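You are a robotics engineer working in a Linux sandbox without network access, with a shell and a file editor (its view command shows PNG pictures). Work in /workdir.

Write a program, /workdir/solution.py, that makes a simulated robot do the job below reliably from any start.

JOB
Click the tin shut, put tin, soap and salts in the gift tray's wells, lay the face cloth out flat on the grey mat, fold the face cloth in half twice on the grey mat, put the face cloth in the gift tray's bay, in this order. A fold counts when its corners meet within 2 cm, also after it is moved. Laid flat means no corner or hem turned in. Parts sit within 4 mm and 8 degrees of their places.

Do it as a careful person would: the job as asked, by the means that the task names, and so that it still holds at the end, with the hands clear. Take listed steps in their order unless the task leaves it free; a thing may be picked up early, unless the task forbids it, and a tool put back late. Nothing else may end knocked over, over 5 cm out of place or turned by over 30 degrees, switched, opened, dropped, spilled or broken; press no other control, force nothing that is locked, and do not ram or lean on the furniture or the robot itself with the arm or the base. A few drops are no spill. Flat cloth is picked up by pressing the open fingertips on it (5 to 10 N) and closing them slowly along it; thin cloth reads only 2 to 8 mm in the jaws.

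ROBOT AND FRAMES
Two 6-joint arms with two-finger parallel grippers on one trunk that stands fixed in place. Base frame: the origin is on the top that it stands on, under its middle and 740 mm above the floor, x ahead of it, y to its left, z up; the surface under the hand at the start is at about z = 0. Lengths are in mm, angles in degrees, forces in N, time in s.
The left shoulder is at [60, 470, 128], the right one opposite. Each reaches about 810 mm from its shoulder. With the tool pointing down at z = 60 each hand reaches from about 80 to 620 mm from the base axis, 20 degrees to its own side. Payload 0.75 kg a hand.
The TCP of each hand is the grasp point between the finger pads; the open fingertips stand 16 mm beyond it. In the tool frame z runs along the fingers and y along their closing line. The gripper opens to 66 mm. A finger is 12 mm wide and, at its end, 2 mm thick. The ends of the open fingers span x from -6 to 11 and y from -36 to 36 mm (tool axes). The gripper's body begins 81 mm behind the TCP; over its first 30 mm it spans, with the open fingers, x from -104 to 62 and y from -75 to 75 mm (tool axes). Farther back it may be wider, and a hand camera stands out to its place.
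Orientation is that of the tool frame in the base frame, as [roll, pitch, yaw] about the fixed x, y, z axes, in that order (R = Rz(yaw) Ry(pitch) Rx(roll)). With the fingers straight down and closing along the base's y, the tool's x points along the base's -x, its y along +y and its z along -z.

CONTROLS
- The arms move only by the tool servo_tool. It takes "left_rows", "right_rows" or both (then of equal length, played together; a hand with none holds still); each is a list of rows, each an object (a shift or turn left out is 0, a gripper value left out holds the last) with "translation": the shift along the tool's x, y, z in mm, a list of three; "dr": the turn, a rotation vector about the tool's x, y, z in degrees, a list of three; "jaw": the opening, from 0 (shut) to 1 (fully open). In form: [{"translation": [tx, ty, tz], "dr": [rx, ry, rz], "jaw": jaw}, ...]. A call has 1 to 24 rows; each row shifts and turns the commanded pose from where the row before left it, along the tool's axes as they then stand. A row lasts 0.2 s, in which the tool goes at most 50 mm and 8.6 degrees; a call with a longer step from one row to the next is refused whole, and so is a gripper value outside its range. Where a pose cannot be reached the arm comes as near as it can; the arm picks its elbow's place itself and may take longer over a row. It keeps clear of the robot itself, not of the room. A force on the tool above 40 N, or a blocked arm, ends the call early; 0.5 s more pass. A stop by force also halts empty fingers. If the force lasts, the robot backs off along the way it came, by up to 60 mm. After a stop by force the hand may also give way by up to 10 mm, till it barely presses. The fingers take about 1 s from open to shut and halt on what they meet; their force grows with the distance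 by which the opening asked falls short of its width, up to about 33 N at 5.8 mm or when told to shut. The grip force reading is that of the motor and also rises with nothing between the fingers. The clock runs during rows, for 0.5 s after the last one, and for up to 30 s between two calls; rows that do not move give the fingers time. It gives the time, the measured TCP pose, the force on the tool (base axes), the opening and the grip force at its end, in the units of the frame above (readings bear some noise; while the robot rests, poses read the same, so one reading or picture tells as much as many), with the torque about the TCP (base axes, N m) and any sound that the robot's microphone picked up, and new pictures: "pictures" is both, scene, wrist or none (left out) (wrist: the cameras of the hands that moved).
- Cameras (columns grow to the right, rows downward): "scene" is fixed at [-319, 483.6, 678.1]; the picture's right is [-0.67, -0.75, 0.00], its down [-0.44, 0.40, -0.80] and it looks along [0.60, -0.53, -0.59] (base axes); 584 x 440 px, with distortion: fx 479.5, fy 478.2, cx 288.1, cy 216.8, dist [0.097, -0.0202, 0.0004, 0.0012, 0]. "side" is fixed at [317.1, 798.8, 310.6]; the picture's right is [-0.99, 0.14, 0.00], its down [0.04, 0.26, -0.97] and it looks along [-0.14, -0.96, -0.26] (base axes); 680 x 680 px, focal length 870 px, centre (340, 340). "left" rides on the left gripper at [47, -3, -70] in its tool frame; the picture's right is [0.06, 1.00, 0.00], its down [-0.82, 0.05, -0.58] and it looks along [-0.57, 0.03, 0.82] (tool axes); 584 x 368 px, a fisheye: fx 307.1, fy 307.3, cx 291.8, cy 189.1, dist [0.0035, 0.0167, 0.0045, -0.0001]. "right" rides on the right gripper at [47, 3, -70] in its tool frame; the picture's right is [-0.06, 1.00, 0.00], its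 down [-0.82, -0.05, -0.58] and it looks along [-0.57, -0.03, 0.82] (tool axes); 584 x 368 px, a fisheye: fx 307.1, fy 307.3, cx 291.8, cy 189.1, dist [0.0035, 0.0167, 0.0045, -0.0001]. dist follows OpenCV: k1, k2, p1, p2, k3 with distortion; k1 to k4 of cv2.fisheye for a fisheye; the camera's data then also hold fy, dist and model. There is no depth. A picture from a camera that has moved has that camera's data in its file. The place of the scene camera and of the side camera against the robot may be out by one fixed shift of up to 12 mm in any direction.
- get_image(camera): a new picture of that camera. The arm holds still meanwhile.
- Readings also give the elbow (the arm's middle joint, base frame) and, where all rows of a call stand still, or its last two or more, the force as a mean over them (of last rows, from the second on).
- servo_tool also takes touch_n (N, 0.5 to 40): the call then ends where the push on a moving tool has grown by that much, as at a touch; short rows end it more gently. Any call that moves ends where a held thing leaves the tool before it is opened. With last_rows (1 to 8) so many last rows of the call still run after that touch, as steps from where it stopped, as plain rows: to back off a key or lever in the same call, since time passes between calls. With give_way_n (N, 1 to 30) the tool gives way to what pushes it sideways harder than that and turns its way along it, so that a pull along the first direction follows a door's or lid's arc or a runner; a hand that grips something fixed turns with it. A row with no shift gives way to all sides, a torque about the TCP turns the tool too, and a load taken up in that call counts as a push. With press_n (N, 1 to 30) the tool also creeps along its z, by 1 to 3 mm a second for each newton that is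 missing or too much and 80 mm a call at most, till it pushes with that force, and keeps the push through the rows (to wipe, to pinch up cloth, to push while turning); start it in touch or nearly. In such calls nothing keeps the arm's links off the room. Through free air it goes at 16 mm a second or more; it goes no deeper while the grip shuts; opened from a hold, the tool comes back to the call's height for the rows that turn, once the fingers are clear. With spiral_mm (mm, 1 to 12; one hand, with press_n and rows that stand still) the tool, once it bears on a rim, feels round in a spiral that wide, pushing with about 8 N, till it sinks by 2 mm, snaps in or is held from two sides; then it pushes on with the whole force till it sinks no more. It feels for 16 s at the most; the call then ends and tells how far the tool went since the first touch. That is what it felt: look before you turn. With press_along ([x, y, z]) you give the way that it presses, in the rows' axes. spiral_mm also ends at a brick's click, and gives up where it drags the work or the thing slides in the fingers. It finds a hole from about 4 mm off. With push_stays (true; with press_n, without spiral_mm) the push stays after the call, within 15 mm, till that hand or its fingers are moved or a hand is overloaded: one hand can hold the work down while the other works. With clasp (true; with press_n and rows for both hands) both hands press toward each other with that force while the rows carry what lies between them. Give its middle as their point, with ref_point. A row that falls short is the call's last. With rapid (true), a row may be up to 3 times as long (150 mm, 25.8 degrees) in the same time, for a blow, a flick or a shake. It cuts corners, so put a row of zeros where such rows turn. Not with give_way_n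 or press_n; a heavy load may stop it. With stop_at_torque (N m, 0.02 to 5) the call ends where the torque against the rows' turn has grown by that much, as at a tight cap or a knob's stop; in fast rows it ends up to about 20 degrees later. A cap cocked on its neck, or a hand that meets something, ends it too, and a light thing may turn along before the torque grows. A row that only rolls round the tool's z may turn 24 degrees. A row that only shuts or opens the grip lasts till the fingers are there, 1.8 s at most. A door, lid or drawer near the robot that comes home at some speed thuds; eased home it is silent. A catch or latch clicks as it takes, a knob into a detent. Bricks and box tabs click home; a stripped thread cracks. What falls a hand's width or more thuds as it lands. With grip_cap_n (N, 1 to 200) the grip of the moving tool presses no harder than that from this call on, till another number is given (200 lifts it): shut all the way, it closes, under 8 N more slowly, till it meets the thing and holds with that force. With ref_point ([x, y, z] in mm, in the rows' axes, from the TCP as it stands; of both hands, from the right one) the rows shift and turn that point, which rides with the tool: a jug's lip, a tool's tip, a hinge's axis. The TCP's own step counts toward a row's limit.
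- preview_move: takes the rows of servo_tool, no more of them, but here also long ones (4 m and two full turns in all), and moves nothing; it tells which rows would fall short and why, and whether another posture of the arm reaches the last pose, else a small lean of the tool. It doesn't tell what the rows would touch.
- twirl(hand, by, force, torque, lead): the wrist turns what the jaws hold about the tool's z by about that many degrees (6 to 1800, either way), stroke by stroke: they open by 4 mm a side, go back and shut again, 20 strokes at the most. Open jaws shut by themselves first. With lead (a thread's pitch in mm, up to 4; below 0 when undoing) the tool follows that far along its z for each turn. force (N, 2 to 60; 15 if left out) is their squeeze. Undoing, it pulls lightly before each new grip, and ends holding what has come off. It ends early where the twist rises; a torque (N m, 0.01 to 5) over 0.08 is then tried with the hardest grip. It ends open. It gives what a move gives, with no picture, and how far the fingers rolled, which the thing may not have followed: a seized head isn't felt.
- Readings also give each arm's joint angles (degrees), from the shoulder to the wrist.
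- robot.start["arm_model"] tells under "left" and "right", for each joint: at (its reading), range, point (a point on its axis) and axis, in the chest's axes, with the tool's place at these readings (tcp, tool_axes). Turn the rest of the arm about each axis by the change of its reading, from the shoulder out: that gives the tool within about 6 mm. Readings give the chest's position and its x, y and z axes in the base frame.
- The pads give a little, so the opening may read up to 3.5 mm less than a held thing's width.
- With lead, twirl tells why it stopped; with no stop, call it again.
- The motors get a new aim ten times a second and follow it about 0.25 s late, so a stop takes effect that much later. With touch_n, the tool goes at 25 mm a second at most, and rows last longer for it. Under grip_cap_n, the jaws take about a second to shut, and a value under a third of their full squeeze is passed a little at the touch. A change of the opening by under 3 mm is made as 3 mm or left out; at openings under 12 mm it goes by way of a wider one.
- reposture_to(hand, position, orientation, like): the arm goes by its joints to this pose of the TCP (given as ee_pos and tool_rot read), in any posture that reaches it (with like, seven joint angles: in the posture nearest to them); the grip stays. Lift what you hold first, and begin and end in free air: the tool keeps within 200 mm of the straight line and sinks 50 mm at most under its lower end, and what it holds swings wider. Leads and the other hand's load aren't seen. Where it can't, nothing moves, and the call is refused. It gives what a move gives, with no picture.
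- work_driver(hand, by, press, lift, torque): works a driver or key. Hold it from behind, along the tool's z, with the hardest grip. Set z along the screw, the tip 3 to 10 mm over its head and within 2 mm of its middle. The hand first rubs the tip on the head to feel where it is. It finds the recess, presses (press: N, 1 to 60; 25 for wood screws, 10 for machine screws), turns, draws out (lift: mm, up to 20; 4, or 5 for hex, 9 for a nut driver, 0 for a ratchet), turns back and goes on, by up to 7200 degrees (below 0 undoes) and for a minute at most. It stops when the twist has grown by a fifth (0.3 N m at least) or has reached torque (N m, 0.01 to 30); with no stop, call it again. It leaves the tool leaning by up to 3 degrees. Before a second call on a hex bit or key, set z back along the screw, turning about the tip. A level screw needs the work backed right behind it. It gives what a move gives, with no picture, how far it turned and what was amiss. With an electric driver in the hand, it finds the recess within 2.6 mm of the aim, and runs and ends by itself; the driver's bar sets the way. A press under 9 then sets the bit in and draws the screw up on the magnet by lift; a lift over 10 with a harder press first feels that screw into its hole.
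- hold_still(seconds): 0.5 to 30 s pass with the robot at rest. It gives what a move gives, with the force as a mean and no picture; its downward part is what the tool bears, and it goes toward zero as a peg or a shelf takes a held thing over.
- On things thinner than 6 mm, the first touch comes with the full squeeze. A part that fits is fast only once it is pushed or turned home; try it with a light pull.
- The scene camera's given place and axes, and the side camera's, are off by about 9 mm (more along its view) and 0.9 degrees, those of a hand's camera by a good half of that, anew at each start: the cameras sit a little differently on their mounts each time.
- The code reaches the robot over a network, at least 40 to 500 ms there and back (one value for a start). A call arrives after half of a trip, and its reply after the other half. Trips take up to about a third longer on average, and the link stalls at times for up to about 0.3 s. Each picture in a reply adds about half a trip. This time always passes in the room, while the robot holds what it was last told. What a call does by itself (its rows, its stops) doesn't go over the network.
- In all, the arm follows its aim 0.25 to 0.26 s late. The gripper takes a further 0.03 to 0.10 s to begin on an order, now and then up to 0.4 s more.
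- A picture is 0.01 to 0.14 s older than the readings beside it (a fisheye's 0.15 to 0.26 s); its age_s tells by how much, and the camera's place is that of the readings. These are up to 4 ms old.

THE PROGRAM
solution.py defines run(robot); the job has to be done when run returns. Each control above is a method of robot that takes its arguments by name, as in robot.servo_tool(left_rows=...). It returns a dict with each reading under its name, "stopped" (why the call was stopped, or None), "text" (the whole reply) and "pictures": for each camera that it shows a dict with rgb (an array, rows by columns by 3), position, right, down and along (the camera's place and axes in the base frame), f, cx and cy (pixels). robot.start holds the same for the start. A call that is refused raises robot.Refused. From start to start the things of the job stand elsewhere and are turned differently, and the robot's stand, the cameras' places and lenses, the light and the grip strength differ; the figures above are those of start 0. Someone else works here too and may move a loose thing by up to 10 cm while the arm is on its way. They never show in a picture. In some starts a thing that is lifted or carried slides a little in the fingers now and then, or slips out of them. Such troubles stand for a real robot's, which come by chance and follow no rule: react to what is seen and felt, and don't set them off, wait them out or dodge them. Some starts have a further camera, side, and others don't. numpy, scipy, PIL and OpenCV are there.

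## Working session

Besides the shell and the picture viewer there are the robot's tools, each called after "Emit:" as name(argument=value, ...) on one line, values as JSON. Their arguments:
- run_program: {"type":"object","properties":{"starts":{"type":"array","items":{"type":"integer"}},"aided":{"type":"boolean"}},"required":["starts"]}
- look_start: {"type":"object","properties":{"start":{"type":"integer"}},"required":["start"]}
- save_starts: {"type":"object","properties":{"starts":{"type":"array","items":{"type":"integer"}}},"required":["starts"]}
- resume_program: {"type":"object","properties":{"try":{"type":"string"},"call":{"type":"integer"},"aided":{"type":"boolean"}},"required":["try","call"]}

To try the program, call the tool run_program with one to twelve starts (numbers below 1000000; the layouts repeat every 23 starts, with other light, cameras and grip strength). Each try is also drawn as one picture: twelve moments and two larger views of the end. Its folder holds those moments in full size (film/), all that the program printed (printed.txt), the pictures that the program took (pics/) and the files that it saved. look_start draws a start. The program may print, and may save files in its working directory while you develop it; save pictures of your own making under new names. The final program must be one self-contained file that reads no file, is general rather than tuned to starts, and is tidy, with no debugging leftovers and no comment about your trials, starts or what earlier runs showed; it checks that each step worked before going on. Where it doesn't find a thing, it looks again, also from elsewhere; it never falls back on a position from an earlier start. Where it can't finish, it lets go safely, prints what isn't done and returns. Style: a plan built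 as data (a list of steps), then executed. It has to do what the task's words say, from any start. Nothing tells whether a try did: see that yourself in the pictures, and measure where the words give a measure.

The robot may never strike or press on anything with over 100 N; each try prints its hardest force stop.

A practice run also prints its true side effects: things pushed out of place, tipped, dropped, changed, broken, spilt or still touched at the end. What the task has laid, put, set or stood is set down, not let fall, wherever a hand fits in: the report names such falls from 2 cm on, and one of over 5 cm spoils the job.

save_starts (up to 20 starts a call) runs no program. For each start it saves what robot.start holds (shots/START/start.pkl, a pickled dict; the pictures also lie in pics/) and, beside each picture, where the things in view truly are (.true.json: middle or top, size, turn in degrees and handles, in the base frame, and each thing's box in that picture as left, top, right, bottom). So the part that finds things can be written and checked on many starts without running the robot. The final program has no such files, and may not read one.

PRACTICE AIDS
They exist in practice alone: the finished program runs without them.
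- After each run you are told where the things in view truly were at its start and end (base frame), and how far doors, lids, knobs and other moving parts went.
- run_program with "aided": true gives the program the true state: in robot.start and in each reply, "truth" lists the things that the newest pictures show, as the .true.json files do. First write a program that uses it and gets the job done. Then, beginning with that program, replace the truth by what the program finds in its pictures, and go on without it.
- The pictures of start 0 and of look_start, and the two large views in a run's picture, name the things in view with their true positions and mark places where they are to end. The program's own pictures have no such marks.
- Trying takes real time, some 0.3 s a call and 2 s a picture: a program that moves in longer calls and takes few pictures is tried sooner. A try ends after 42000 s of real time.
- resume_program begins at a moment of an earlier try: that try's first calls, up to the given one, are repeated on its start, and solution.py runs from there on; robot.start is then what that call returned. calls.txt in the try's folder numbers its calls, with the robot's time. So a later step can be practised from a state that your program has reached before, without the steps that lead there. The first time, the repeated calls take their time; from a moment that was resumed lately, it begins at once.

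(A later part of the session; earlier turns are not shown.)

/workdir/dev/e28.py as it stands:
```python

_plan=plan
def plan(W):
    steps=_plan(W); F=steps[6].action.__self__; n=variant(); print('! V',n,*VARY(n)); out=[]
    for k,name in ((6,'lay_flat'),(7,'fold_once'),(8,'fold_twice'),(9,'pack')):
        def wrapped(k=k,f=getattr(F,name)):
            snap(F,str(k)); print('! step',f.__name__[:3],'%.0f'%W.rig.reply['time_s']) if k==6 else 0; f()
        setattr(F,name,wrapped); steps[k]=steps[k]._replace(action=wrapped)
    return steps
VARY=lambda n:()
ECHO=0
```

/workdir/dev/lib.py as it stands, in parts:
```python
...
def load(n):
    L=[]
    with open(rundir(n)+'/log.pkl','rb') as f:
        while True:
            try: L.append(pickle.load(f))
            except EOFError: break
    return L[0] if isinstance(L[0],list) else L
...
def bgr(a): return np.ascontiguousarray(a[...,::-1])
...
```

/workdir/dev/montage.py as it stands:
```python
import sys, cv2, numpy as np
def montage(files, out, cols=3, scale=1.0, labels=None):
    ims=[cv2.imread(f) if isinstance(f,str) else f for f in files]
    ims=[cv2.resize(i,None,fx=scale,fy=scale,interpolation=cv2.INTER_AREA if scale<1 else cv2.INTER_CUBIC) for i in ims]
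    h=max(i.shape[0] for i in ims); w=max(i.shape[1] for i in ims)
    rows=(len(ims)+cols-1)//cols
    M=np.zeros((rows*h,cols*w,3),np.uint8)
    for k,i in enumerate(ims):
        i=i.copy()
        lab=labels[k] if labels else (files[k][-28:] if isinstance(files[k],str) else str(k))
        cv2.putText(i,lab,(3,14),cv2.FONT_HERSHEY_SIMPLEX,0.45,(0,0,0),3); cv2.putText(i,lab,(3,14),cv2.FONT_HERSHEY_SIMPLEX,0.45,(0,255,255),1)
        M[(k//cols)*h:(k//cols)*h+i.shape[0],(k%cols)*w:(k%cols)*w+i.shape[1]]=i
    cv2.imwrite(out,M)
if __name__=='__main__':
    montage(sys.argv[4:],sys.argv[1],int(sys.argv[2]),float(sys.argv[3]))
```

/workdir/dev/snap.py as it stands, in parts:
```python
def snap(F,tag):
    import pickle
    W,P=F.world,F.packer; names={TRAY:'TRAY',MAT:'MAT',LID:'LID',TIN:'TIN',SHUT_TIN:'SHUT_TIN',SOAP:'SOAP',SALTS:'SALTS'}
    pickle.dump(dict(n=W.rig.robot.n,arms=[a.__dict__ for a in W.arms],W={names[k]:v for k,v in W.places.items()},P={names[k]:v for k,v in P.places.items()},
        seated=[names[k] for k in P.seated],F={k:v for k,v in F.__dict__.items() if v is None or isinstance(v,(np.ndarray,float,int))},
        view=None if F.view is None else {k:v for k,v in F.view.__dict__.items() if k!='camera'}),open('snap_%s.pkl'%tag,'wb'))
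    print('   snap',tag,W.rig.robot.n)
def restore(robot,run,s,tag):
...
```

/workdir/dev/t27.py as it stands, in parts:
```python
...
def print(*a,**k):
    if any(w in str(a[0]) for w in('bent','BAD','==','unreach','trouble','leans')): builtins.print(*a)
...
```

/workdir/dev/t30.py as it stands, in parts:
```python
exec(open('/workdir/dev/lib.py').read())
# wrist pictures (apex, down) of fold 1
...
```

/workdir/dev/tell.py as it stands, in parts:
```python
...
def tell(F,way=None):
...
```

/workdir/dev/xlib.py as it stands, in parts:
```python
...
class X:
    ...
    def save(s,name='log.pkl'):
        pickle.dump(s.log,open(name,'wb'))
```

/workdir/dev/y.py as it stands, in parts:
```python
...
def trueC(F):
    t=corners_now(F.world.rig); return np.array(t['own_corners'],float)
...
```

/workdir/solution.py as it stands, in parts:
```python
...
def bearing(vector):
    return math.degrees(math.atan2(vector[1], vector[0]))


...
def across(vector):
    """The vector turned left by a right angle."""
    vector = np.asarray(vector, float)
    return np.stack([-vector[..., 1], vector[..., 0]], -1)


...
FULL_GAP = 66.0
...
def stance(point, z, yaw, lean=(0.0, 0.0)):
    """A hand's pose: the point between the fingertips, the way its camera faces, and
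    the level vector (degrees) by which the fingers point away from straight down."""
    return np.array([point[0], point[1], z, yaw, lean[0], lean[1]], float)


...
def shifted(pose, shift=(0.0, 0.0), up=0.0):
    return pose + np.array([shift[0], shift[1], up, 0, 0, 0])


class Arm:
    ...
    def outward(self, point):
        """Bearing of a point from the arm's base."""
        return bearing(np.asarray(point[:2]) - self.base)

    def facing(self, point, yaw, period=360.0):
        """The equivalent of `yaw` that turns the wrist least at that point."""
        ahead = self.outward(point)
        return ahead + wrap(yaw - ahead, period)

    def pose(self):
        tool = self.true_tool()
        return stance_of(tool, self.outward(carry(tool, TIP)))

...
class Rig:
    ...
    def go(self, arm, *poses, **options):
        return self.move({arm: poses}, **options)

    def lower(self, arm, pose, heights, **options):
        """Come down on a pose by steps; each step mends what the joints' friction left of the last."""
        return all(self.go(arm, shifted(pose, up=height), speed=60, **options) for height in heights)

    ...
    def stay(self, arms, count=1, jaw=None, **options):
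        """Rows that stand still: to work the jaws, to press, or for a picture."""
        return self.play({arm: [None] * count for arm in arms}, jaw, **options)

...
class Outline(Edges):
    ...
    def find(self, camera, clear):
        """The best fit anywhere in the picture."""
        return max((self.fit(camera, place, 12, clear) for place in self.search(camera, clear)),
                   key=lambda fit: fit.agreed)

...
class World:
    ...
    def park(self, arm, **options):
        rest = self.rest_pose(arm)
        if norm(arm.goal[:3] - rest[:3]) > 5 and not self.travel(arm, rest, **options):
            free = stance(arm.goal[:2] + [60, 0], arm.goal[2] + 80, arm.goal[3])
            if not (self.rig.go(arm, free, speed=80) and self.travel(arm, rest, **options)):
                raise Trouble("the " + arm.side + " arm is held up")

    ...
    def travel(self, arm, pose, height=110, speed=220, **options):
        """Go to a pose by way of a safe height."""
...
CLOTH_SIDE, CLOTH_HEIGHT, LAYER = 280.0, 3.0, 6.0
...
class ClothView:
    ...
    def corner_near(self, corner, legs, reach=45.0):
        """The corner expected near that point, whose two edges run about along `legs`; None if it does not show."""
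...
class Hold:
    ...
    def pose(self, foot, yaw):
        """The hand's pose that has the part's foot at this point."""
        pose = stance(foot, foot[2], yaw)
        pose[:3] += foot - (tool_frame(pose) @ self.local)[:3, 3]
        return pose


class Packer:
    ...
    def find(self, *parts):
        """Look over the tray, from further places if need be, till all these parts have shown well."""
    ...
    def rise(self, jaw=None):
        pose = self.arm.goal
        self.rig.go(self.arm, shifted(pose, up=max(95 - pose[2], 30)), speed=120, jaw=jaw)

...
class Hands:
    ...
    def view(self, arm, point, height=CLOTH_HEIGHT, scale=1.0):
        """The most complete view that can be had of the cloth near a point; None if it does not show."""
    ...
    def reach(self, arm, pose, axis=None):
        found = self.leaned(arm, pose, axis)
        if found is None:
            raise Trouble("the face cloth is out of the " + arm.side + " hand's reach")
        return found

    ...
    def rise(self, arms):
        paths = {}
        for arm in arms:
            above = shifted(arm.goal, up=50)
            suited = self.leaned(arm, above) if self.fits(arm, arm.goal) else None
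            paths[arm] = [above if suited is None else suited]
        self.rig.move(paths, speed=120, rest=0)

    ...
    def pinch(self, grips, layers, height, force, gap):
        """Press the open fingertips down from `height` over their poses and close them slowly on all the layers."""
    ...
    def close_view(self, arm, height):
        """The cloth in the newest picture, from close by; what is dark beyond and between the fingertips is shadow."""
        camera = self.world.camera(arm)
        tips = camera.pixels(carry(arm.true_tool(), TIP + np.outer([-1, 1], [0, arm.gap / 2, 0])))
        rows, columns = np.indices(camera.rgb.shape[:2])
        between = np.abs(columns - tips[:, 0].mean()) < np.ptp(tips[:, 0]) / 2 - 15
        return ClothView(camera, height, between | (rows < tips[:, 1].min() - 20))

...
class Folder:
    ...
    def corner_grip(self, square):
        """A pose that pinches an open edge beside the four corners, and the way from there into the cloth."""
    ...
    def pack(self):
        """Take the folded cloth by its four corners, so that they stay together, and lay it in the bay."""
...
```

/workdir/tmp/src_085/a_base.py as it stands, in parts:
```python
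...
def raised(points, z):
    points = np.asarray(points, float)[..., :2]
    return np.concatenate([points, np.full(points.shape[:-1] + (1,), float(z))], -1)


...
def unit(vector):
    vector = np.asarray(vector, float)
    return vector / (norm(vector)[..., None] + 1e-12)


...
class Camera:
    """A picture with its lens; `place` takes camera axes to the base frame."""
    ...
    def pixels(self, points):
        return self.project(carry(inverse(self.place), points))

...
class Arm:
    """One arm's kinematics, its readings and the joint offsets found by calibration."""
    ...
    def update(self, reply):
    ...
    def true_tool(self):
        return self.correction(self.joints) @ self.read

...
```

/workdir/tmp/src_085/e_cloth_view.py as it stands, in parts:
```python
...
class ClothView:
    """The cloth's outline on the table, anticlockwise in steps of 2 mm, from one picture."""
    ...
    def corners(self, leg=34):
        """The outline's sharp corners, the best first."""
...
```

View /workdir/tmp/v22.png

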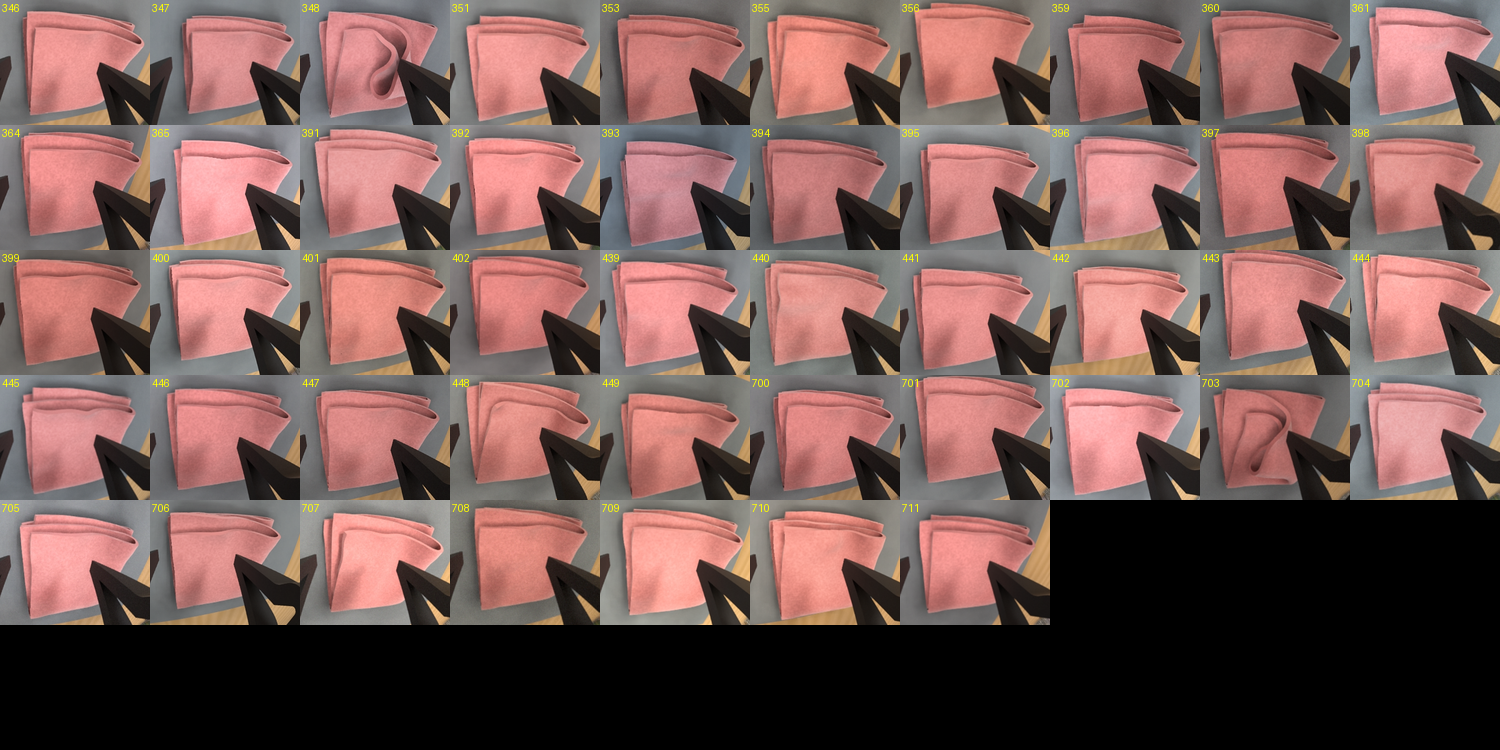

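```bash
cd /workdir && cat dev/snap.py dev/pbuild.sh dev/tell.py dev/e25.py | cut -c1-240; grep -n "snap" runs/084_start527/trace.txt runs/084_start550/trace.txt runs/083_start502/trace.txt; cat dev/logwrap.py | cut -c1-200
```

```text
def snap(F,tag):
    import pickle
    W,P=F.world,F.packer; names={TRAY:'TRAY',MAT:'MAT',LID:'LID',TIN:'TIN',SHUT_TIN:'SHUT_TIN',SOAP:'SOAP',SALTS:'SALTS'}
    pickle.dump(dict(n=W.rig.robot.n,arms=[a.__dict__ for a in W.arms],W={names[k]:v for k,v in W.places.items()},P={names[k]:v for k,v in P.places.items()},
        seated=[names[k] for k in P.seated],F={k:v for k,v in F.__dict__.items() if v is None or isinstance(v,(np.ndarray,float,int))},
        view=None if F.view is None else {k:v for k,v in F.view.__dict__.items() if k!='camera'}),open('snap_%s.pkl'%tag,'wb'))
    print('   snap',tag,W.rig.robot.n)
def restore(robot,run,s,tag):
    import pickle
    d=pickle.load(open('/workdir/runs/%03d_start%d/snap_%s.pkl'%(run,s,tag),'rb')); rig=Rig.__new__(Rig); rig.robot,rig.reply,rig.snaps=robot,robot.start,0
    rig.left,rig.right=Arm.__new__(Arm),Arm.__new__(Arm)
    for a,x in zip((rig.left,rig.right),d['arms']): a.__dict__=x; a.update(robot.start)
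    W=World(rig); g=globals(); W.places={g[k]:v for k,v in d['W'].items()}; P=Packer(W); P.places={g[k]:v for k,v in d['P'].items()}; P.seated={g[k] for k in d['seated']}
    F=Folder(W,P); F.__dict__.update(d['F'])
    if d['view']: F.view=ClothView.__new__(ClothView); F.view.__dict__=d['view']
    return F
#!/bin/bash
# aided build that only listens to the truth (no extra calls): same timing as the final program
cd /workdir; : > tmp/count.txt; dev/build.sh dev/tell.py dev/passive.py dev/w.py dev/snap.py src/z_plan.py dev/e28.py "$@"

def corners_now(rig,cam='side'):
    r=rig.robot
    o=r.get_image(camera=cam if cam in r.start['pictures'] else 'scene'); t=truth(o,'face cloth')
    if t is None: t=truth(r.get_image(camera='scene'),'face cloth')
    return t
def tell(F,way=None):
    t=corners_now(F.world.rig)
    if t is None: return 'unseen'
    C=np.array(t['own_corners']); print('   cloth',C.astype(int).tolist(),t['lies_open'],t['top_z'])
    D=norm(C[:,None,:2]-C[None,:,:2]); o=t['lies_open']
    if D.max()<120:
        a=np.array([0,1.]) if way is None else way; Q=(C[:,:2]-C[:,:2].mean(0))@np.array([a,-across(a)]).T
        return '<4:%.0f al%s ac%s z%s top%.0f>'%(D.max(),Q[:,0].round().astype(int),Q[:,1].round().astype(int),C[:,2].astype(int),t['top_z'])
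    if max(D[1,2],D[0,3])<60: return '<2: %s %s>'%((C[2]-C[1]).astype(int),(C[3]-C[0]).astype(int))
    return '<%.2f %s>'%(o,norm(C-np.roll(C,-1,0)).round().astype(int))

def packx(F,kind='x',inset=0,depth=58,swing=13,hang=70,force=6,lift=0,endz=13,L=None):
    shot=lambda: F.hands.rig.robot.get_image(camera='left')
    hands,arm,W=F.hands,F.left,F.world; gap=66
    sq=Sheet(F.view.outline); nl=sq.corners[2]; legs=unit(sq.corners[[1,3]]-nl); diag=unit(legs.sum(0))
    along,inward={'b':(legs[0],legs[1]),'d':(legs[1],legs[0]),'x':(across(diag),diag)}[kind]
    if kind!='x': inward=across(along)*np.sign(across(along)@inward)
    g=nl+along*inset+inward*(depth-gap/2); grip=None
    for tilt,flip in product(sorted(range(-28,29,4),key=abs),(0,180)):
        p=swung(stance(g,0,arm.facing(g,bearing(along)+flip),along*tilt),inward*swing)
        if grip is None and hands.fits(arm,p) and hands.fits(arm,shifted(p,up=60)): grip=p
    W.park(F.right); W.travel(arm,shifted(grip,up=60),jaw=gap,rest=2,pictures='wrist')
    seen=hands.close_view(arm,2.5*LAYER).corner_near(nl,legs*70); mid=sq.middle-grip[:2]-inward*15; way=across(sq.ahead)
    print('! stack',grip.round(),None if seen is None else (seen-nl).round(1),tell(F,way))
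    if seen is not None: grip=shifted(grip,seen-nl)
    d=unit(sq.middle-(nl+along*inset+inward*(depth-8))*1.0) if kind=='x' or inset>50 else diag
    L=L or (sq.corners[0]-nl-along*inset-inward*(depth-12))@d; k=L/165
    hands.pinch({arm:grip},14,force,gap); shot(); print('!  took',arm.gap,(arm.pose()-grip)[:3].round(),tell(F,way))
    choices=[]
    for q in range(4):
        spin=bearing(W.tray[:,0])+45+90*q-bearing(diag); T=turn([0,0,spin])[:2,:2]; pt=carry(W.tray,raised(BAY_CENTRE,0))[:2]-T@mid
        end=stance(pt,BAY_FLOOR+endz,arm.facing(pt,grip[3]+spin),T@grip[4:])
        for lean in range(hang,-1,-10):
            wished=[swung(shifted(end,T@d*r*k,z*k),-T@inward*lean*s) for r,z,s in ((150,230,1),(150,165,1),(135,130,1),(90,85,0.7),(45,40,0.35),(16,10,0.2),(0,0,0.15))]
            path=[hands.leaned(arm,p,most=9) for p in wished]
            if all(p is not None for p in path): choices.append((abs(end[3]-grip[3])+8*norm(np.subtract(path,wished)[:,4:]).max()-5*lean,path,T,lean)); break
    _,path,T,lean=min(choices,key=lambda c:c[0])
    up=[hands.reach(arm,swung(shifted(grip,d*r*k,z*k),-inward*lean*s*lift)) for r,z,s in ((3,45,0.2),(25,110,0.5),(70,180,0.8),(90,240,0.8))]
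    hands.carry({arm:up},90); shot(); print('!  hang',arm.gap,lean,round(L),up[-1].round(),path[0].round())
    W.travel(arm,path[0],height=path[0][2],speed=120); shot(); hands.carry({arm:path[1:]},90); shot(); print('!  laid',arm.gap,tell(F,T@way))
    hands.rig.stay([arm],5,jaw=gap); shot(); hands.rise([arm]); shot()
    print('!  free',tell(F,T@way),(carry(inverse(W.tray),np.array(corners_now(W.rig)['centre'],float))[:2]-BAY_CENTRE).round())
def run(robot):
    n=variant(); v=dict(VAR[n]); F=restore(robot,v.pop('R',51),v.pop('S'),'9'); print('! V',VAR[n])
    try: packx(F,**v)
    except Trouble as e: print('! trouble',e)
ECHO=700
runs/084_start527/trace.txt:73:#38 t128.6 w104 L [284.9 208.7  60.9] F[-4.  4. 18.] g0.0/22  heard: snap
runs/084_start527/trace.txt:157:   snap 6 85
runs/084_start527/trace.txt:225:   snap 7 130
runs/084_start527/trace.txt:262:   snap 8 145
runs/084_start527/trace.txt:301:   snap 9 161
runs/084_start550/trace.txt:73:#38 t115.0 w95 L [285.9 208.1  60.9] F[-2.  3. 18.] g0.0/25  heard: snap
runs/084_start550/trace.txt:157:   snap 6 85
runs/084_start550/trace.txt:229:   snap 7 133
runs/084_start550/trace.txt:266:   snap 8 148
runs/084_start550/trace.txt:305:   snap 9 164
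runs/083_start502/trace.txt:82:#39 t119.7 w97 L [149.  175.1  61. ] F[-1.  4. 15.] g0.0/18  heard: snap
runs/083_start502/trace.txt:167:   snap 6 87
runs/083_start502/trace.txt:360:   snap 6 221
runs/083_start502/trace.txt:472:   snap 7 293
runs/083_start502/trace.txt:510:   snap 8 309
runs/083_start502/trace.txt:562:   snap 9 334


import pickle as _pickle, time as _time
np.set_printoptions(suppress=True, linewidth=200, precision=1)
class _Log:
    def __init__(s, robot):
        s._cloth = None; s._r = robot; s.start = robot.start; s.Refused = robot.Refused; s.n = 0
        s.f = open('log.pkl', 'wb'); s.t0 = _time.time(); s.note(dict(name='start', kw={}, out=robot.start))
    def note(s, rec):
        _pickle.dump(rec, s.f); s.f.flush()
    def __getattr__(s, name):
        def call(**kw):
            out = getattr(s._r, name)(**kw); s.n += 1; s._last = out; s._cloth = truth(out, 'face cloth') or s._cloth
            s.note(dict(name=name, kw=kw, out=out, wall=_time.time() - s.t0))
            if name != 'preview_move' and 'time_s' in out:
                line = '#%d t%.1f w%.0f' % (s.n, out['time_s'], _time.time() - s.t0)
                for h in ('left', 'right'):
                    if h + '_rows' in kw:
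                        line += ' %s %s F%s g%.1f/%.0f' % (h[0].upper(), np.array(out[h + '_ee_pos']), np.array(out[h + '_ft_force']).round(0), out[h + '_finger_gap'], out[h + '_grasp_force'])
                extra = [l for l in out['text'].split('\n') if l and not l.startswith(('time_s', 'left_', 'right_', 'chest', 'left joints', 'right joints'))]
                print(line, list(out.get('pictures') or {}) or '', ' | '.join(extra)[:260], flush=True)
            else:
                print('#%d' % s.n, name, kw.get('camera', ''), flush=True)
            return out
        return call
def truth(reply, name):
    return next((t for t in reply.get('truth', []) if t['name'] == name), None)
_run = run
def run(robot):
    import sys, traceback
    real = sys.stdout; sys.stdout = open('trace.txt', 'w', buffering=1); log = _Log(robot)
    try:
        return _run(log)
    except BaseException:
        traceback.print_exc(file=sys.stdout); raise
    finally:
        sys.stdout.close(); sys.stdout = real
        print('wall %.0f s' % (_time.time() - log.t0), '|', ' / '.join(l.strip() for l in open('trace.txt') if l.startswith('!'))[:int(globals().get("ECHO",1500))])
```

```bash
cd /workdir && cat src/b_rig.py; grep -n "^def \|^class \|    def " src/a_base.py src/d_world.py | cut -c1-170; grep -n "def stance" -A22 src/a_base.py
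```

```text
# ---------------------------------------------------------------- motion

class Rig:
    """Both arms, moved along paths of true poses."""

    def __init__(self, robot):
        self.robot = robot
        self.left, self.right = Arm("left", robot.start), Arm("right", robot.start)
        self.reply = robot.start
        self.snaps = 0

    def call(self, name, **arguments):
        self.reply = getattr(self.robot, name)(**arguments)
        for arm in (self.left, self.right):
            arm.update(self.reply)
        self.snaps += any("snap" in line or "click" in line
                          for line in self.reply["text"].splitlines() if line.startswith("heard"))
        return self.reply

    def move(self, paths, speed=160.0, rest=1, jaw=None, **options):
        """Play `paths` (arm: list of poses, of equal length) together; True if not stopped."""
        tracks = {arm: [] for arm in paths}
        last = {arm: arm.goal for arm in paths}
        for poses in zip(*paths.values()):
            steps = [pose - last[arm] for arm, pose in zip(paths, poses)]
            count = max(1, *(math.ceil(max(norm(step[:3]) / (0.2 * speed), norm(step[3:]) / 7.0) - 1e-6)
                             for step in steps))
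            for arm, step in zip(paths, steps):
                tracks[arm] += [last[arm] + step * (k + 1) / count for k in range(count)]
                last[arm] = tracks[arm][-1]
        return self.play({arm: track + track[-1:] * rest for arm, track in tracks.items()}, jaw, **options)

    def go(self, arm, *poses, **options):
        return self.move({arm: poses}, **options)

    def lower(self, arm, pose, heights, **options):
        """Come down on a pose by steps; each step mends what the joints' friction left of the last."""
        return all(self.go(arm, shifted(pose, up=height), speed=60, **options) for height in heights)

    def unlock(self, arm, pose):
        """Bring an arm whose elbow is nearly straight to a pose by its joints; rows would stall there."""
        if arm.joints[2] < arm.limits[2, 0] + 12:
            tool, like = tool_frame(pose), np.zeros(7)
            like[JOINTS] = arm.posture(pose)[0]
            self.call("reposture_to", hand=arm.side, position=tool[:3, 3].tolist(), like=like.tolist(),
                      orientation=Rotation.from_matrix(tool[:3, :3]).as_euler("xyz", degrees=True).tolist())
            arm.goal, arm.aimed = arm.pose(), arm.joints

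    def stay(self, arms, count=1, jaw=None, **options):
        """Rows that stand still: to work the jaws, to press, or for a picture."""
        return self.play({arm: [None] * count for arm in arms}, jaw, **options)

    def play(self, tracks, jaw=None, pictures=None, **options):
        length = len(next(iter(tracks.values())))
        for first in range(0, length, 24):
            arguments = dict(options)
            if pictures and first + 24 >= length:
                arguments["pictures"] = pictures
            for arm, track in tracks.items():
                gaps = jaw.get(arm) if isinstance(jaw, dict) else jaw
                gaps = list(gaps) if np.ndim(gaps) else [gaps]
                gaps = (gaps + gaps[-1:] * length)[first:first + 24]
                arguments[arm.side + "_rows"] = self.rows(arm, track[first:first + 24], gaps)
            reply = self.call("servo_tool", **arguments)
            stopped = reply["stopped"] or ("out of reach" in reply["text"]
                                           and any(norm((arm.pose() - arm.goal)[:3]) > 15 for arm in tracks))
            if stopped or "press_n" in options:
                for arm in tracks:
                    arm.goal = arm.pose()
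            if stopped:
                return False
        return True

    @staticmethod
    def rows(arm, track, gaps):
        """Rows that take the arm through true poses (None stands still), leading each joint by its lag."""
        joints, _ = arm.solve(arm.read, arm.joints)
        joints = joints - 0.4 * np.clip(joints - arm.aimed, -0.2, 0.2)
        rows, command = [], arm.tool(joints + arm.drift * JOINT_LAG)
        for pose, gap in zip(track, gaps):
            shift = spin = np.zeros(3)
            if pose is not None:
                wanted = arm.solve(tool_frame(pose), joints + arm.offsets)[0] - arm.offsets
                arm.drift = np.clip(arm.drift + (wanted - joints) / 0.12, -1, 1)
                joints, arm.aimed, arm.goal = wanted, wanted, pose
                step = inverse(command) @ arm.tool(joints + arm.drift * JOINT_LAG)
                shift, spin = (part * min(1.0, most / (norm(part) + 1e-9))
                               for part, most in ((step[:3, 3], 49.5), (turn_of(step[:3, :3]), 8.5)))
                command = command @ nudge(np.r_[shift, spin])
            rows.append({"translation": shift.tolist(), "dr": spin.tolist()})
            if gap is not None:
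                rows[-1]["jaw"] = float(np.clip(gap / FULL_GAP, 0, 1))
        return rows
src/a_base.py:21:class Trouble(Exception):
src/a_base.py:25:class DeadEnd(Trouble):
src/a_base.py:31:def turn(vector):
src/a_base.py:36:def turn_of(matrix):
src/a_base.py:40:def frame(position, rotation=None):
src/a_base.py:48:def flat_frame(x, y, yaw, z=0.0):
src/a_base.py:52:def nudge(step):
src/a_base.py:57:def inverse(matrix):
src/a_base.py:61:def carry(matrix, points):
src/a_base.py:65:def raised(points, z):
src/a_base.py:70:def norm(vector):
src/a_base.py:74:def unit(vector):
src/a_base.py:79:def bearing(vector):
src/a_base.py:83:def heading(angle):
src/a_base.py:87:def across(vector):
src/a_base.py:93:def wrap(angle, period=360.0):
src/a_base.py:97:def distance_to_leg(point, start, end):
src/a_base.py:102:def outside_box(points, centre, size):
src/a_base.py:109:class Camera:
src/a_base.py:112:    def __init__(self, picture):
src/a_base.py:121:    def _stretch(self, angle):
src/a_base.py:125:    def project(self, local):
src/a_base.py:140:    def pixels(self, points):
src/a_base.py:143:    def rays(self, pixels):
src/a_base.py:158:    def on_plane(self, pixels, z):
src/a_base.py:173:def stance(point, z, yaw, lean=(0.0, 0.0)):
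src/a_base.py:179:def tool_frame(pose):
src/a_base.py:184:def stance_of(tool, near):
src/a_base.py:193:def swung(pose, lean):
src/a_base.py:199:def shifted(pose, shift=(0.0, 0.0), up=0.0):
src/a_base.py:203:class Arm:
src/a_base.py:206:    def __init__(self, side, start):
src/a_base.py:228:    def update(self, reply):
src/a_base.py:237:    def chain(self, joints):
src/a_base.py:247:    def tool(self, joints):
src/a_base.py:250:    def solve(self, target, joints):
src/a_base.py:262:    def correction(self, joints, offsets=None):
src/a_base.py:267:    def true_tool(self):
src/a_base.py:270:    def outward(self, point):
src/a_base.py:274:    def facing(self, point, yaw, period=360.0):
src/a_base.py:279:    def pose(self):
src/a_base.py:283:    def posture(self, pose):
src/a_base.py:291:    def reaches(self, pose):
src/d_world.py:10:def room_for_hand(pose, bases):
src/d_world.py:20:def room_between(first, second):
src/d_world.py:27:class Sighting:
src/d_world.py:30:    def __init__(self, arm, thing, fit, play):
src/d_world.py:38:class World:
src/d_world.py:41:    def __init__(self, rig):
src/d_world.py:48:    def tray(self):
src/d_world.py:52:    def mat(self):
src/d_world.py:55:    def can_stand(self, arm, pose, room=15):
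src/d_world.py:58:    def headroom(self, pose):
src/d_world.py:65:    def rest_pose(self, arm):
src/d_world.py:70:    def park(self, arm, **options):
src/d_world.py:77:    def within_reach(self, arm, pose):
src/d_world.py:82:    def travel(self, arm, pose, height=110, speed=220, **options):
src/d_world.py:92:    def vantage(self, arm, target, distance, twist, tilt, aim):
src/d_world.py:107:    def camera(self, arm):
src/d_world.py:115:    def look(self, arm, target, distance, twist, tilt, aim=30):
src/d_world.py:126:    def clear_for(self, thing, camera):
src/d_world.py:133:    def level(self, place):
src/d_world.py:136:    def discover(self, arm, thing, spots, part):
src/d_world.py:153:    def note(self, arm, thing, fit):
src/d_world.py:157:    def sight(self, arm, thing, camera):
src/d_world.py:167:    def follow_tray(self, camera, hidden=False, search=False):
src/d_world.py:183:    def sight_fingers(self, arm, camera):
src/d_world.py:189:    def adjust(self):
src/d_world.py:194:        def unpack(values):
src/d_world.py:201:        def misses(values):
src/d_world.py:225:    def survey(self):
173:def stance(point, z, yaw, lean=(0.0, 0.0)):
174-    """A hand's pose: the point between the fingertips, the way its camera faces, and
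175-    the level vector (degrees) by which the fingers point away from straight down."""
176-    return np.array([point[0], point[1], z, yaw, lean[0], lean[1]], float)
177-
178-
179-def tool_frame(pose):
180-    rotation = turn([pose[5], -pose[4], 0]) @ turn([0, 0, pose[3]]) @ DOWN
181-    return frame(pose[:3] - rotation @ TIP, rotation)
182-
183-
184:def stance_of(tool, near):
185-    """The pose of a tool frame, with the equivalent of its yaw that is nearest to `near`."""
186-    fingers = tool[:3, 2]
187-    lean = unit(fingers[:2]) * math.degrees(math.atan2(norm(fingers[:2]), -fingers[2]))
188-    upright = turn([lean[1], -lean[0], 0]).T @ tool[:3, :3]
189-    tip = carry(tool, TIP)
190-    return stance(tip, tip[2], near + wrap(bearing(-upright[:, 0]) - near), lean)
191-
192-
193-def swung(pose, lean):
194-    """The pose with the fingers swung about their tips by a further lean."""
195-    rotation = turn([lean[1], -lean[0], 0]) @ tool_frame(pose)[:3, :3]
196-    return stance_of(frame(pose[:3] - rotation @ TIP, rotation), pose[3])
197-
198-
199-def shifted(pose, shift=(0.0, 0.0), up=0.0):
200-    return pose + np.array([shift[0], shift[1], up, 0, 0, 0])
201-
202-
203-class Arm:
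204-    """One arm's kinematics, its readings and the joint offsets found by calibration."""
205-
206-    def __init__(self, side, start):
```

```bash
cd /workdir && cat > dev/t111.py <<'E'
exec(open('/workdir/dev/lib.py').read())
ims=[]
for run,s in ((84,527),(84,550),(83,502),(84,617)):
    d=pickle.load(open('runs/%03d_start%d/snap_9.pkl'%(run,s),'rb')); L=load('runs/%03d_start%d'%(run,s))
    v=ClothView.__new__(ClothView); v.__dict__=d['view']; sq=v.sheet
    for k,side in ((d['n']-1,'right'),(next(i for i in range(d['n']+2,len(L)) if 'left' in (L[i]['out'].get('pictures') or {})),'left')):
        arm=Arm.__new__(Arm); arm.__dict__=d['arms'][side=='right']; arm.update(L[k]['out'])
        c=Camera(L[k]['out']['pictures'][side]); c.place=arm.true_tool()@arm.mount
        legs=unit(sq.corners[[1,3]]-sq.corners[2]); u,w=np.meshgrid(np.arange(-20,170,.55),np.arange(-20,170,.55))
        P=sq.corners[2]+u[...,None]*legs[0]+w[...,None]*legs[1]; px=c.pixels(raised(P.reshape(-1,2),42)).reshape(*u.shape,2).astype(np.float32)
        im=cv2.remap(bgr(c.rgb),px[...,0],px[...,1],cv2.INTER_CUBIC)
        for g in range(0,161,20):
            i=int((g+20)/.55); cv2.putText(im,str(g),(i-8,10),0,.3,(0,255,255)); cv2.putText(im,str(g),(0,i+3),0,.3,(0,255,255))
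            for h in range(0,161,20): cv2.circle(im,(i,int((h+20)/.55)),1,(0,0,0),-1)
        ims.append(im)
cv2.imwrite('tmp/v23.png',np.vstack([np.hstack(ims[0::2]),np.hstack(ims[1::2])]))
E
python3 dev/t111.py
```

```text
(no output)
```

View /workdir/tmp/v23.png

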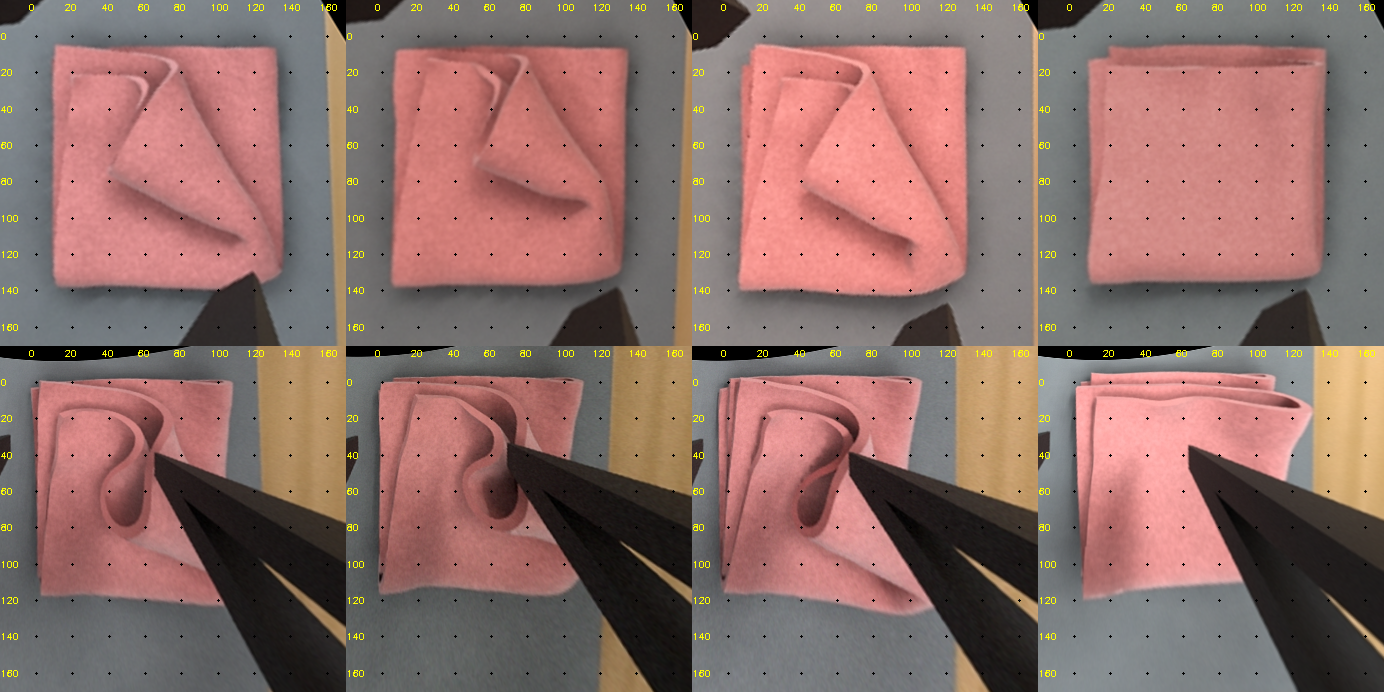

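```bash
cd /workdir && cat dev/build.sh dev/passive.py dev/w.py | cut -c1-200 | head -40; cat > dev/e33.py <<'E'
def sweep(F,pts,lean=25,speed=60):
    arm,W=F.right,F.world; sq=F.view.sheet; c=sq.corners[2]; legs=unit(sq.corners[[1,3]]-c)
    pts=np.array(pts,float); P=c+pts[:,:2]@legs; way=unit(P[-1]-P[0])
    poses=[F.hands.reach(arm,stance(p,z,arm.facing(p,bearing(way)),way*lean)) for p,z in zip(P,pts[:,2])]
    W.travel(arm,shifted(poses[0],up=40),jaw=0,rest=0)
    W.rig.lower(arm,poses[0],(8,0),rest=0); print('!  at',(arm.pose()-poses[0]).round(),poses[0].round())
    for p in poses[1:]: W.rig.go(arm,p,speed=speed,rest=0,pictures='wrist'); print('!  z',arm.pose()[2].round(),tell(F,across(sq.ahead)))
    F.hands.rise([arm]); F.find(sq.middle,3*LAYER,0.65); print('!  after',tell(F,across(sq.ahead)),(F.view.middle-sq.middle).round())
def run(robot):
    F=restore(robot,*SNAP,'9'); F.world.rig.robot.get_image(camera='scene'); print('! before',tell(F))
    sweep(F,**VAR)
ECHO=900
E
cat > tmp/var.py <<'E'
SNAP=(84,527); VAR=dict(pts=[(28,112,33),(80,68,34),(128,26,44)])
E
dev/build.sh dev/tell.py dev/passive.py dev/w.py dev/snap.py dev/e33.py tmp/var.py; tail -5 solution.py | cut -c1-100
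```

```text
#!/bin/bash
# usage: build.sh [experiment file]   (with logging wrapper)
cd /workdir
if [ -n "$1" ]; then cat src/[a-y]_*.py dev/cals.py "$@" dev/logwrap.py > solution.py; else cat src/[a-z]_*.py dev/logwrap.py > solution.py; fi
python3 -c "import ast;ast.parse(open('solution.py').read())"

def corners_now(rig,cam=None):
    return getattr(rig.robot,'_cloth',None)

def trueC(F):
    t=corners_now(F.world.rig); return np.array(t['own_corners'],float) if t else np.zeros((4,3))
def uv(F,way,o=None):
    C=trueC(F); Q=(C[:,:2]-(C[:,:2].mean(0) if o is None else o))@np.array([way,-across(way)]).T
    print('   true',C.astype(int).tolist(),'way',np.round(way,4).tolist(),'o',None if o is None else np.round(o,1).tolist())
    return ' '.join('%d,%d,%d'%(round(a),round(b),round(z)) for (a,b),z in zip(Q,C[:,2]))
def variant():
    import fcntl
    with open('/workdir/tmp/count.txt','a+') as f:
        fcntl.flock(f,fcntl.LOCK_EX); f.seek(0); n=len(f.read()); f.write('x')
    return n
    except BaseException:
        traceback.print_exc(file=sys.stdout); raise
    finally:
        sys.stdout.close(); sys.stdout = real
        print('wall %.0f s' % (_time.time() - log.t0), '|', ' / '.join(l.strip() for l in open('trac
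```

Emit:
resume_program(try="084_start527", call=161, aided=true)

```text
start 527: the program ran to its end; ended at 505 s after 11 calls; force stops 0; side effects: none; picture: runs/091_start527/film.png
truly, at the start (base frame, mm): scrub tin middle [278.0, 207.0, 23.0], turned -171.0 degrees; soap bar middle [167.0, 285.0, 20.0], turned -179.0 degrees; bath salt tube middle [180.0, 190.0, 37.0], turned -171.0 degrees; tin lid middle [261.0, 302.0, 12.0], turned -171.0 degrees; face cloth middle [271.0, -425.0, 22.0], its own corners [[253.0, -497.0, 7.0], [325.0, -427.0, 3.0], [278.0, -285.0, 3.0], [186.0, -492.0, 5.0]], 33% lying open; grey mat top [135.0, -160.0, 0.0], turned 90.0 degrees; gift tray's bay top [221.0, 252.0, 6.0], turned -171.0 degrees; gift tray middle [227.0, 211.0, 12.0], turned -171.0 degrees; cotton bud pot middle [625.0, -430.0, 48.0], turned -75.0 degrees
truly, at the end (base frame, mm): scrub tin middle [309.0, 117.0, 29.0], turned -178.0 degrees; soap bar middle [237.0, 105.0, 28.0], turned -171.0 degrees; bath salt tube middle [167.0, 95.0, 37.0], turned -173.0 degrees; tin lid middle [309.0, 117.0, 44.0], turned -171.0 degrees; face cloth middle [221.0, -137.0, 12.0], its own corners [[170.0, -84.0, 28.0], [159.0, -64.0, 18.0], [159.0, -64.0, 11.0], [152.0, -70.0, 7.0]], 28% lying open; grey mat top [135.0, -160.0, 0.0], turned 90.0 degrees; gift tray's bay top [221.0, 252.0, 6.0], turned -171.0 degrees; gift tray middle [227.0, 211.0, 12.0], turned -171.0 degrees
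wall 27 s | ! before <4:23 al[-14   6   6   0] ac[10 -1 -1 -8] z[28 18 11  7] top55> / !  at [-1.  0. -0.  1. -0.  0.] [ 178. -177.   33.   38.   20.   16.] / !  z 33.0 <4:23 al[-13   6   6   0] ac[10 -1 -1 -8] z[28 18 11  7] top52> / !  z 44.0 <4:23 al[-13   6   6   0] ac[10 -1 -1 -8] z[28 18 11  7] top39> / !  after <4:23 al[-13   6   6   0] ac[10 -1 -1 -8] z[28 18 11  7] top45> [-0. -0.]
```

```bash
cd /workdir && cp tmp/final_085.py /tmp/keep_final.py; ls runs/091_start527/pics | grep png | tr '\n' ' '; python3 - <<'E'
from PIL import Image
import glob
F=sorted(glob.glob('/workdir/runs/091_start527/pics/*_right.png'))[-4:]
W=Image.new('RGB',(1168,736))
for i,f in enumerate(F): W.paste(Image.open(f),((i%2)*584,(i//2)*368))
W.save('/workdir/tmp/v24.png')
E
```

```text
201_right.png 202_scene.png 207_right.png 208_right.png 211_right.png 212_right.png 
```

View /workdir/tmp/v24.png

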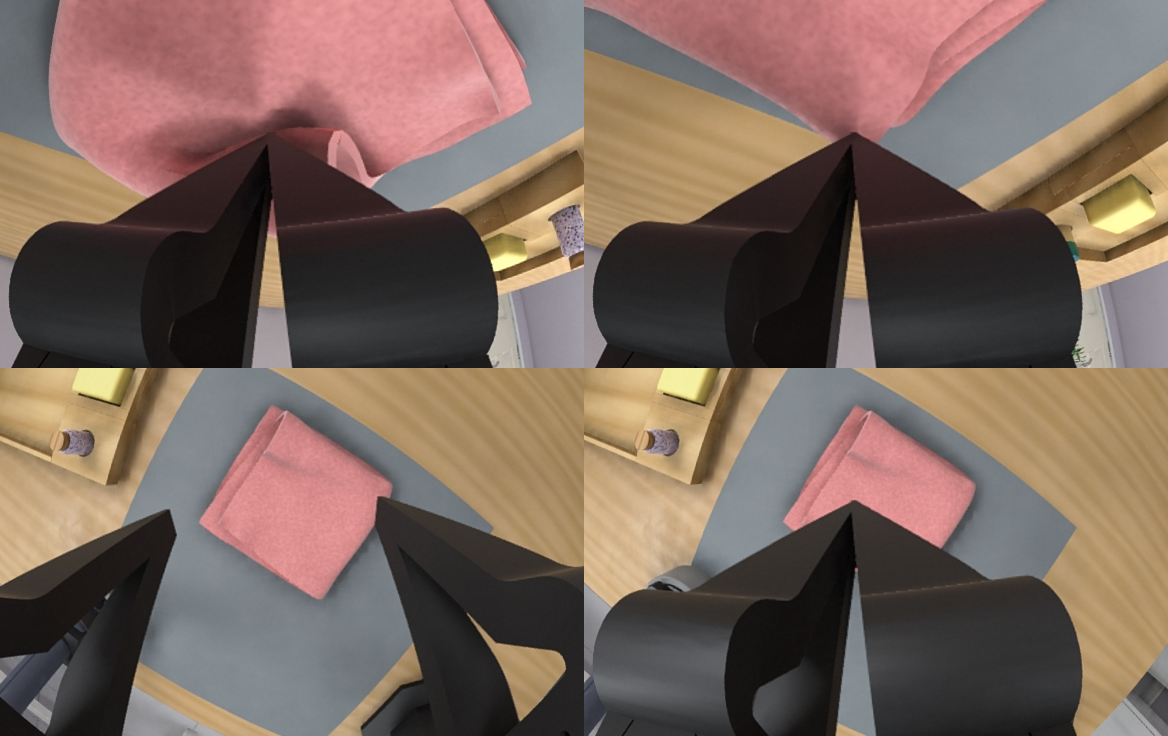

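```bash
cd /workdir && cat >> dev/e33.py <<'E'
def say(F,tag): print('!  '+tag,tell(F,np.array([0,1.])))
def rub(F,a,b,z,lean=0,speed=30):
    arm,W=F.right,F.world; sq=F.view.sheet; c=sq.corners[2]; legs=unit(sq.corners[[1,3]]-c)
    P=c+np.array([a,b],float)@legs; way=unit(P[1]-P[0])
    poses=[F.hands.reach(arm,stance(p,z,arm.outward(p),way*lean)) for p in P]
    W.travel(arm,shifted(poses[0],up=40),jaw=0,rest=0); W.rig.lower(arm,poses[0],(10,0),rest=0); z0=arm.pose()[2]
    W.rig.go(arm,poses[1],speed=speed,rest=1); z1=arm.pose()[2]; F.hands.rise([arm]); say(F,'rub %d z%.0f %.0f'%(z,z0,z1))
    F.find(sq.middle,3*LAYER,0.65); print('!  moved',(F.view.middle-sq.middle).round())
def tidy(F,force=13,to=0):
    hands,arm,W=F.hands,F.left,F.world; sq=F.view.sheet; corner=sq.corners[2]
    grip,inward=F.corner_grip(sq); W.park(F.right); W.travel(arm,shifted(grip,up=60),jaw=FULL_GAP,rest=2,pictures='wrist')
    seen=hands.close_view(arm,2.5*LAYER).corner_near(corner,unit(sq.corners[[1,3]]-corner)*70); grip=shifted(grip,seen-corner)
    hands.pinch({arm:grip},4,14,force,FULL_GAP); say(F,'took %.1f'%arm.gap)
    W.rig.go(arm,shifted(arm.goal,up=3),rest=0); W.rig.stay([arm],5,jaw=FULL_GAP); hands.rise([arm]); say(F,'let')
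    F.find(sq.middle,3*LAYER,0.65)
def run(robot):
    F=restore(robot,*SNAP,'9'); F.world.rig.robot.get_image(camera='scene'); say(F,'before')
    try: play(F)
    except Trouble as e: print('! trouble',e)
SW=[(28,112,33),(80,68,34),(128,26,44)]
E
sed -i "s/; print('!  at'.*$//; s/; print('!  z',arm.pose.*$//" dev/e33.py
cat > tmp/var.py <<'E'
SNAP=(84,527)
def play(F):
    sweep(F,SW)
    for z in (26,23,20): rub(F,(48,48),(24,24),z)
    tidy(F); F.pack()
E
cat > dev/x33.sh <<'E'
cd /workdir; dev/build.sh dev/tell.py dev/passive.py dev/w.py dev/snap.py dev/e33.py tmp/var.py; sed -i 's/^ECHO=900/ECHO=1300/; s/print("!  \(stack\|hang\|laid\|free\)/print("   \1/' solution.py
E
bash dev/x33.sh
```

```text
(no output)
```

Emit:
resume_program(try="084_start527", call=161, aided=true)

```text
start 527: the program ran to its end; ended at 662 s after 60 calls; force stops 0; side effects: none; picture: runs/092_start527/film.png
truly, at the start (base frame, mm): scrub tin middle [278.0, 207.0, 23.0], turned -171.0 degrees; soap bar middle [167.0, 285.0, 20.0], turned -179.0 degrees; bath salt tube middle [180.0, 190.0, 37.0], turned -171.0 degrees; tin lid middle [261.0, 302.0, 12.0], turned -171.0 degrees; face cloth middle [271.0, -425.0, 22.0], its own corners [[253.0, -497.0, 7.0], [325.0, -427.0, 3.0], [278.0, -285.0, 3.0], [186.0, -492.0, 5.0]], 33% lying open; grey mat top [135.0, -160.0, 0.0], turned 90.0 degrees; gift tray's bay top [221.0, 252.0, 6.0], turned -171.0 degrees; gift tray middle [227.0, 211.0, 12.0], turned -171.0 degrees; cotton bud pot middle [625.0, -430.0, 48.0], turned -75.0 degrees
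truly, at the end (base frame, mm): scrub tin middle [309.0, 117.0, 29.0], turned -178.0 degrees; soap bar middle [237.0, 105.0, 28.0], turned -171.0 degrees; bath salt tube middle [167.0, 95.0, 37.0], turned -173.0 degrees; tin lid middle [309.0, 117.0, 44.0], turned -171.0 degrees; face cloth middle [223.0, 242.0, 21.0], its own corners [[174.0, 302.0, 33.0], [162.0, 315.0, 21.0], [164.0, 314.0, 13.0], [162.0, 303.0, 9.0]], 26% lying open; grey mat top [135.0, -160.0, 0.0], turned 90.0 degrees; gift tray's bay top [221.0, 252.0, 6.0], turned -171.0 degrees; gift tray middle [227.0, 211.0, 12.0], turned -171.0 degrees; cotton bud pot middle [625.0, -430.0, 48.0], turned -75.0 degrees; jar candle middle [615.0, -550.0, 45.0], turned -100.0 degrees
wall 218 s | !  before <4:23 al[-14   6   6   0] ac[10 -1 -1 -8] z[28 18 11  7] top55> / !  after <4:23 al[-13   6   6   0] ac[10 -1 -1 -8] z[28 18 11  7] top45> [0. 0.] / !  rub 26 z26 25 <4:21 al[-12   6   6   0] ac[ 9 -1 -1 -8] z[27 18 11  7] top44> / !  moved [ 1. -1.] / !  rub 23 z23 22 <4:19 al[-11   6   6   0] ac[ 8  0  0 -7] z[27 18 11  7] top44> / !  moved [-2.  1.] / !  rub 20 z21 19 <4:20 al[-11   6   6  -1] ac[ 8  0 -2 -6] z[27 18 11  7] top43> / !  moved [-21.  23.] / !  took 11.7 <4:21 al[-3 11  1 -8] ac[10  1 -3 -8] z[35 36 21 18] top45> / !  let <4:19 al[-10   7   4  -2] ac[ 8  0 -1 -6] z[28 15  8  3] top42> / !  took 13.1 [ 9. -3. 10.] <4:18 al[-7  7  4 -3] ac[ 7 -4 -6  2] z[43 36 18  8] top46> / !  bay <4:18 al[-8  7  6 -5] ac[ 7 -2 -1 -4] z[33 21 13  9] top55> [-2. 10.]
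```

```bash
cd /workdir && cat >> dev/e33.py <<'E'
def skims(F,strokes,lean=0,speed=40):
    arm,W=F.right,F.world; sq=F.view.sheet; c=sq.corners[2]; legs=unit(sq.corners[[1,3]]-c); first=True
    for a,b in strokes:
        P=c+np.array([a[:2],b[:2]],float)@legs; way=unit(P[1]-P[0]); yaw=arm.outward(P[0])
        poses=[F.hands.reach(arm,stance(p,z,yaw,way*lean)) for p,z in zip(P,(a[2],b[2]))]
        if first: W.travel(arm,shifted(poses[0],up=40),jaw=0,rest=0); first=False
        W.rig.go(arm,shifted(poses[0],up=22),speed=120,rest=0); W.rig.lower(arm,poses[0],(8,0),rest=0); z0=arm.pose()[2]
        W.rig.go(arm,poses[1],speed=speed,rest=1); z1=arm.pose()[2]; W.rig.go(arm,shifted(poses[1],up=22),speed=80,rest=2,pictures='wrist')
        print('!  z%.0f-%.0f'%(z0,z1),tell(F,np.array([0,1.])),trueC(F)[2,:2].round())
    F.hands.rise([arm]); F.find(sq.middle,3*LAYER,0.65)
E
cat > tmp/var.py <<'E'
SNAP=(84,527)
def play(F):
    sweep(F,SW)
    skims(F,[((85,85,27),(22,22,24))]*2+[((85,85,25),(22,22,22))]*2+[((100,30,26),(20,25,23)),((30,100,26),(25,20,23))])
E
bash dev/x33.sh
```

```text
(no output)
```

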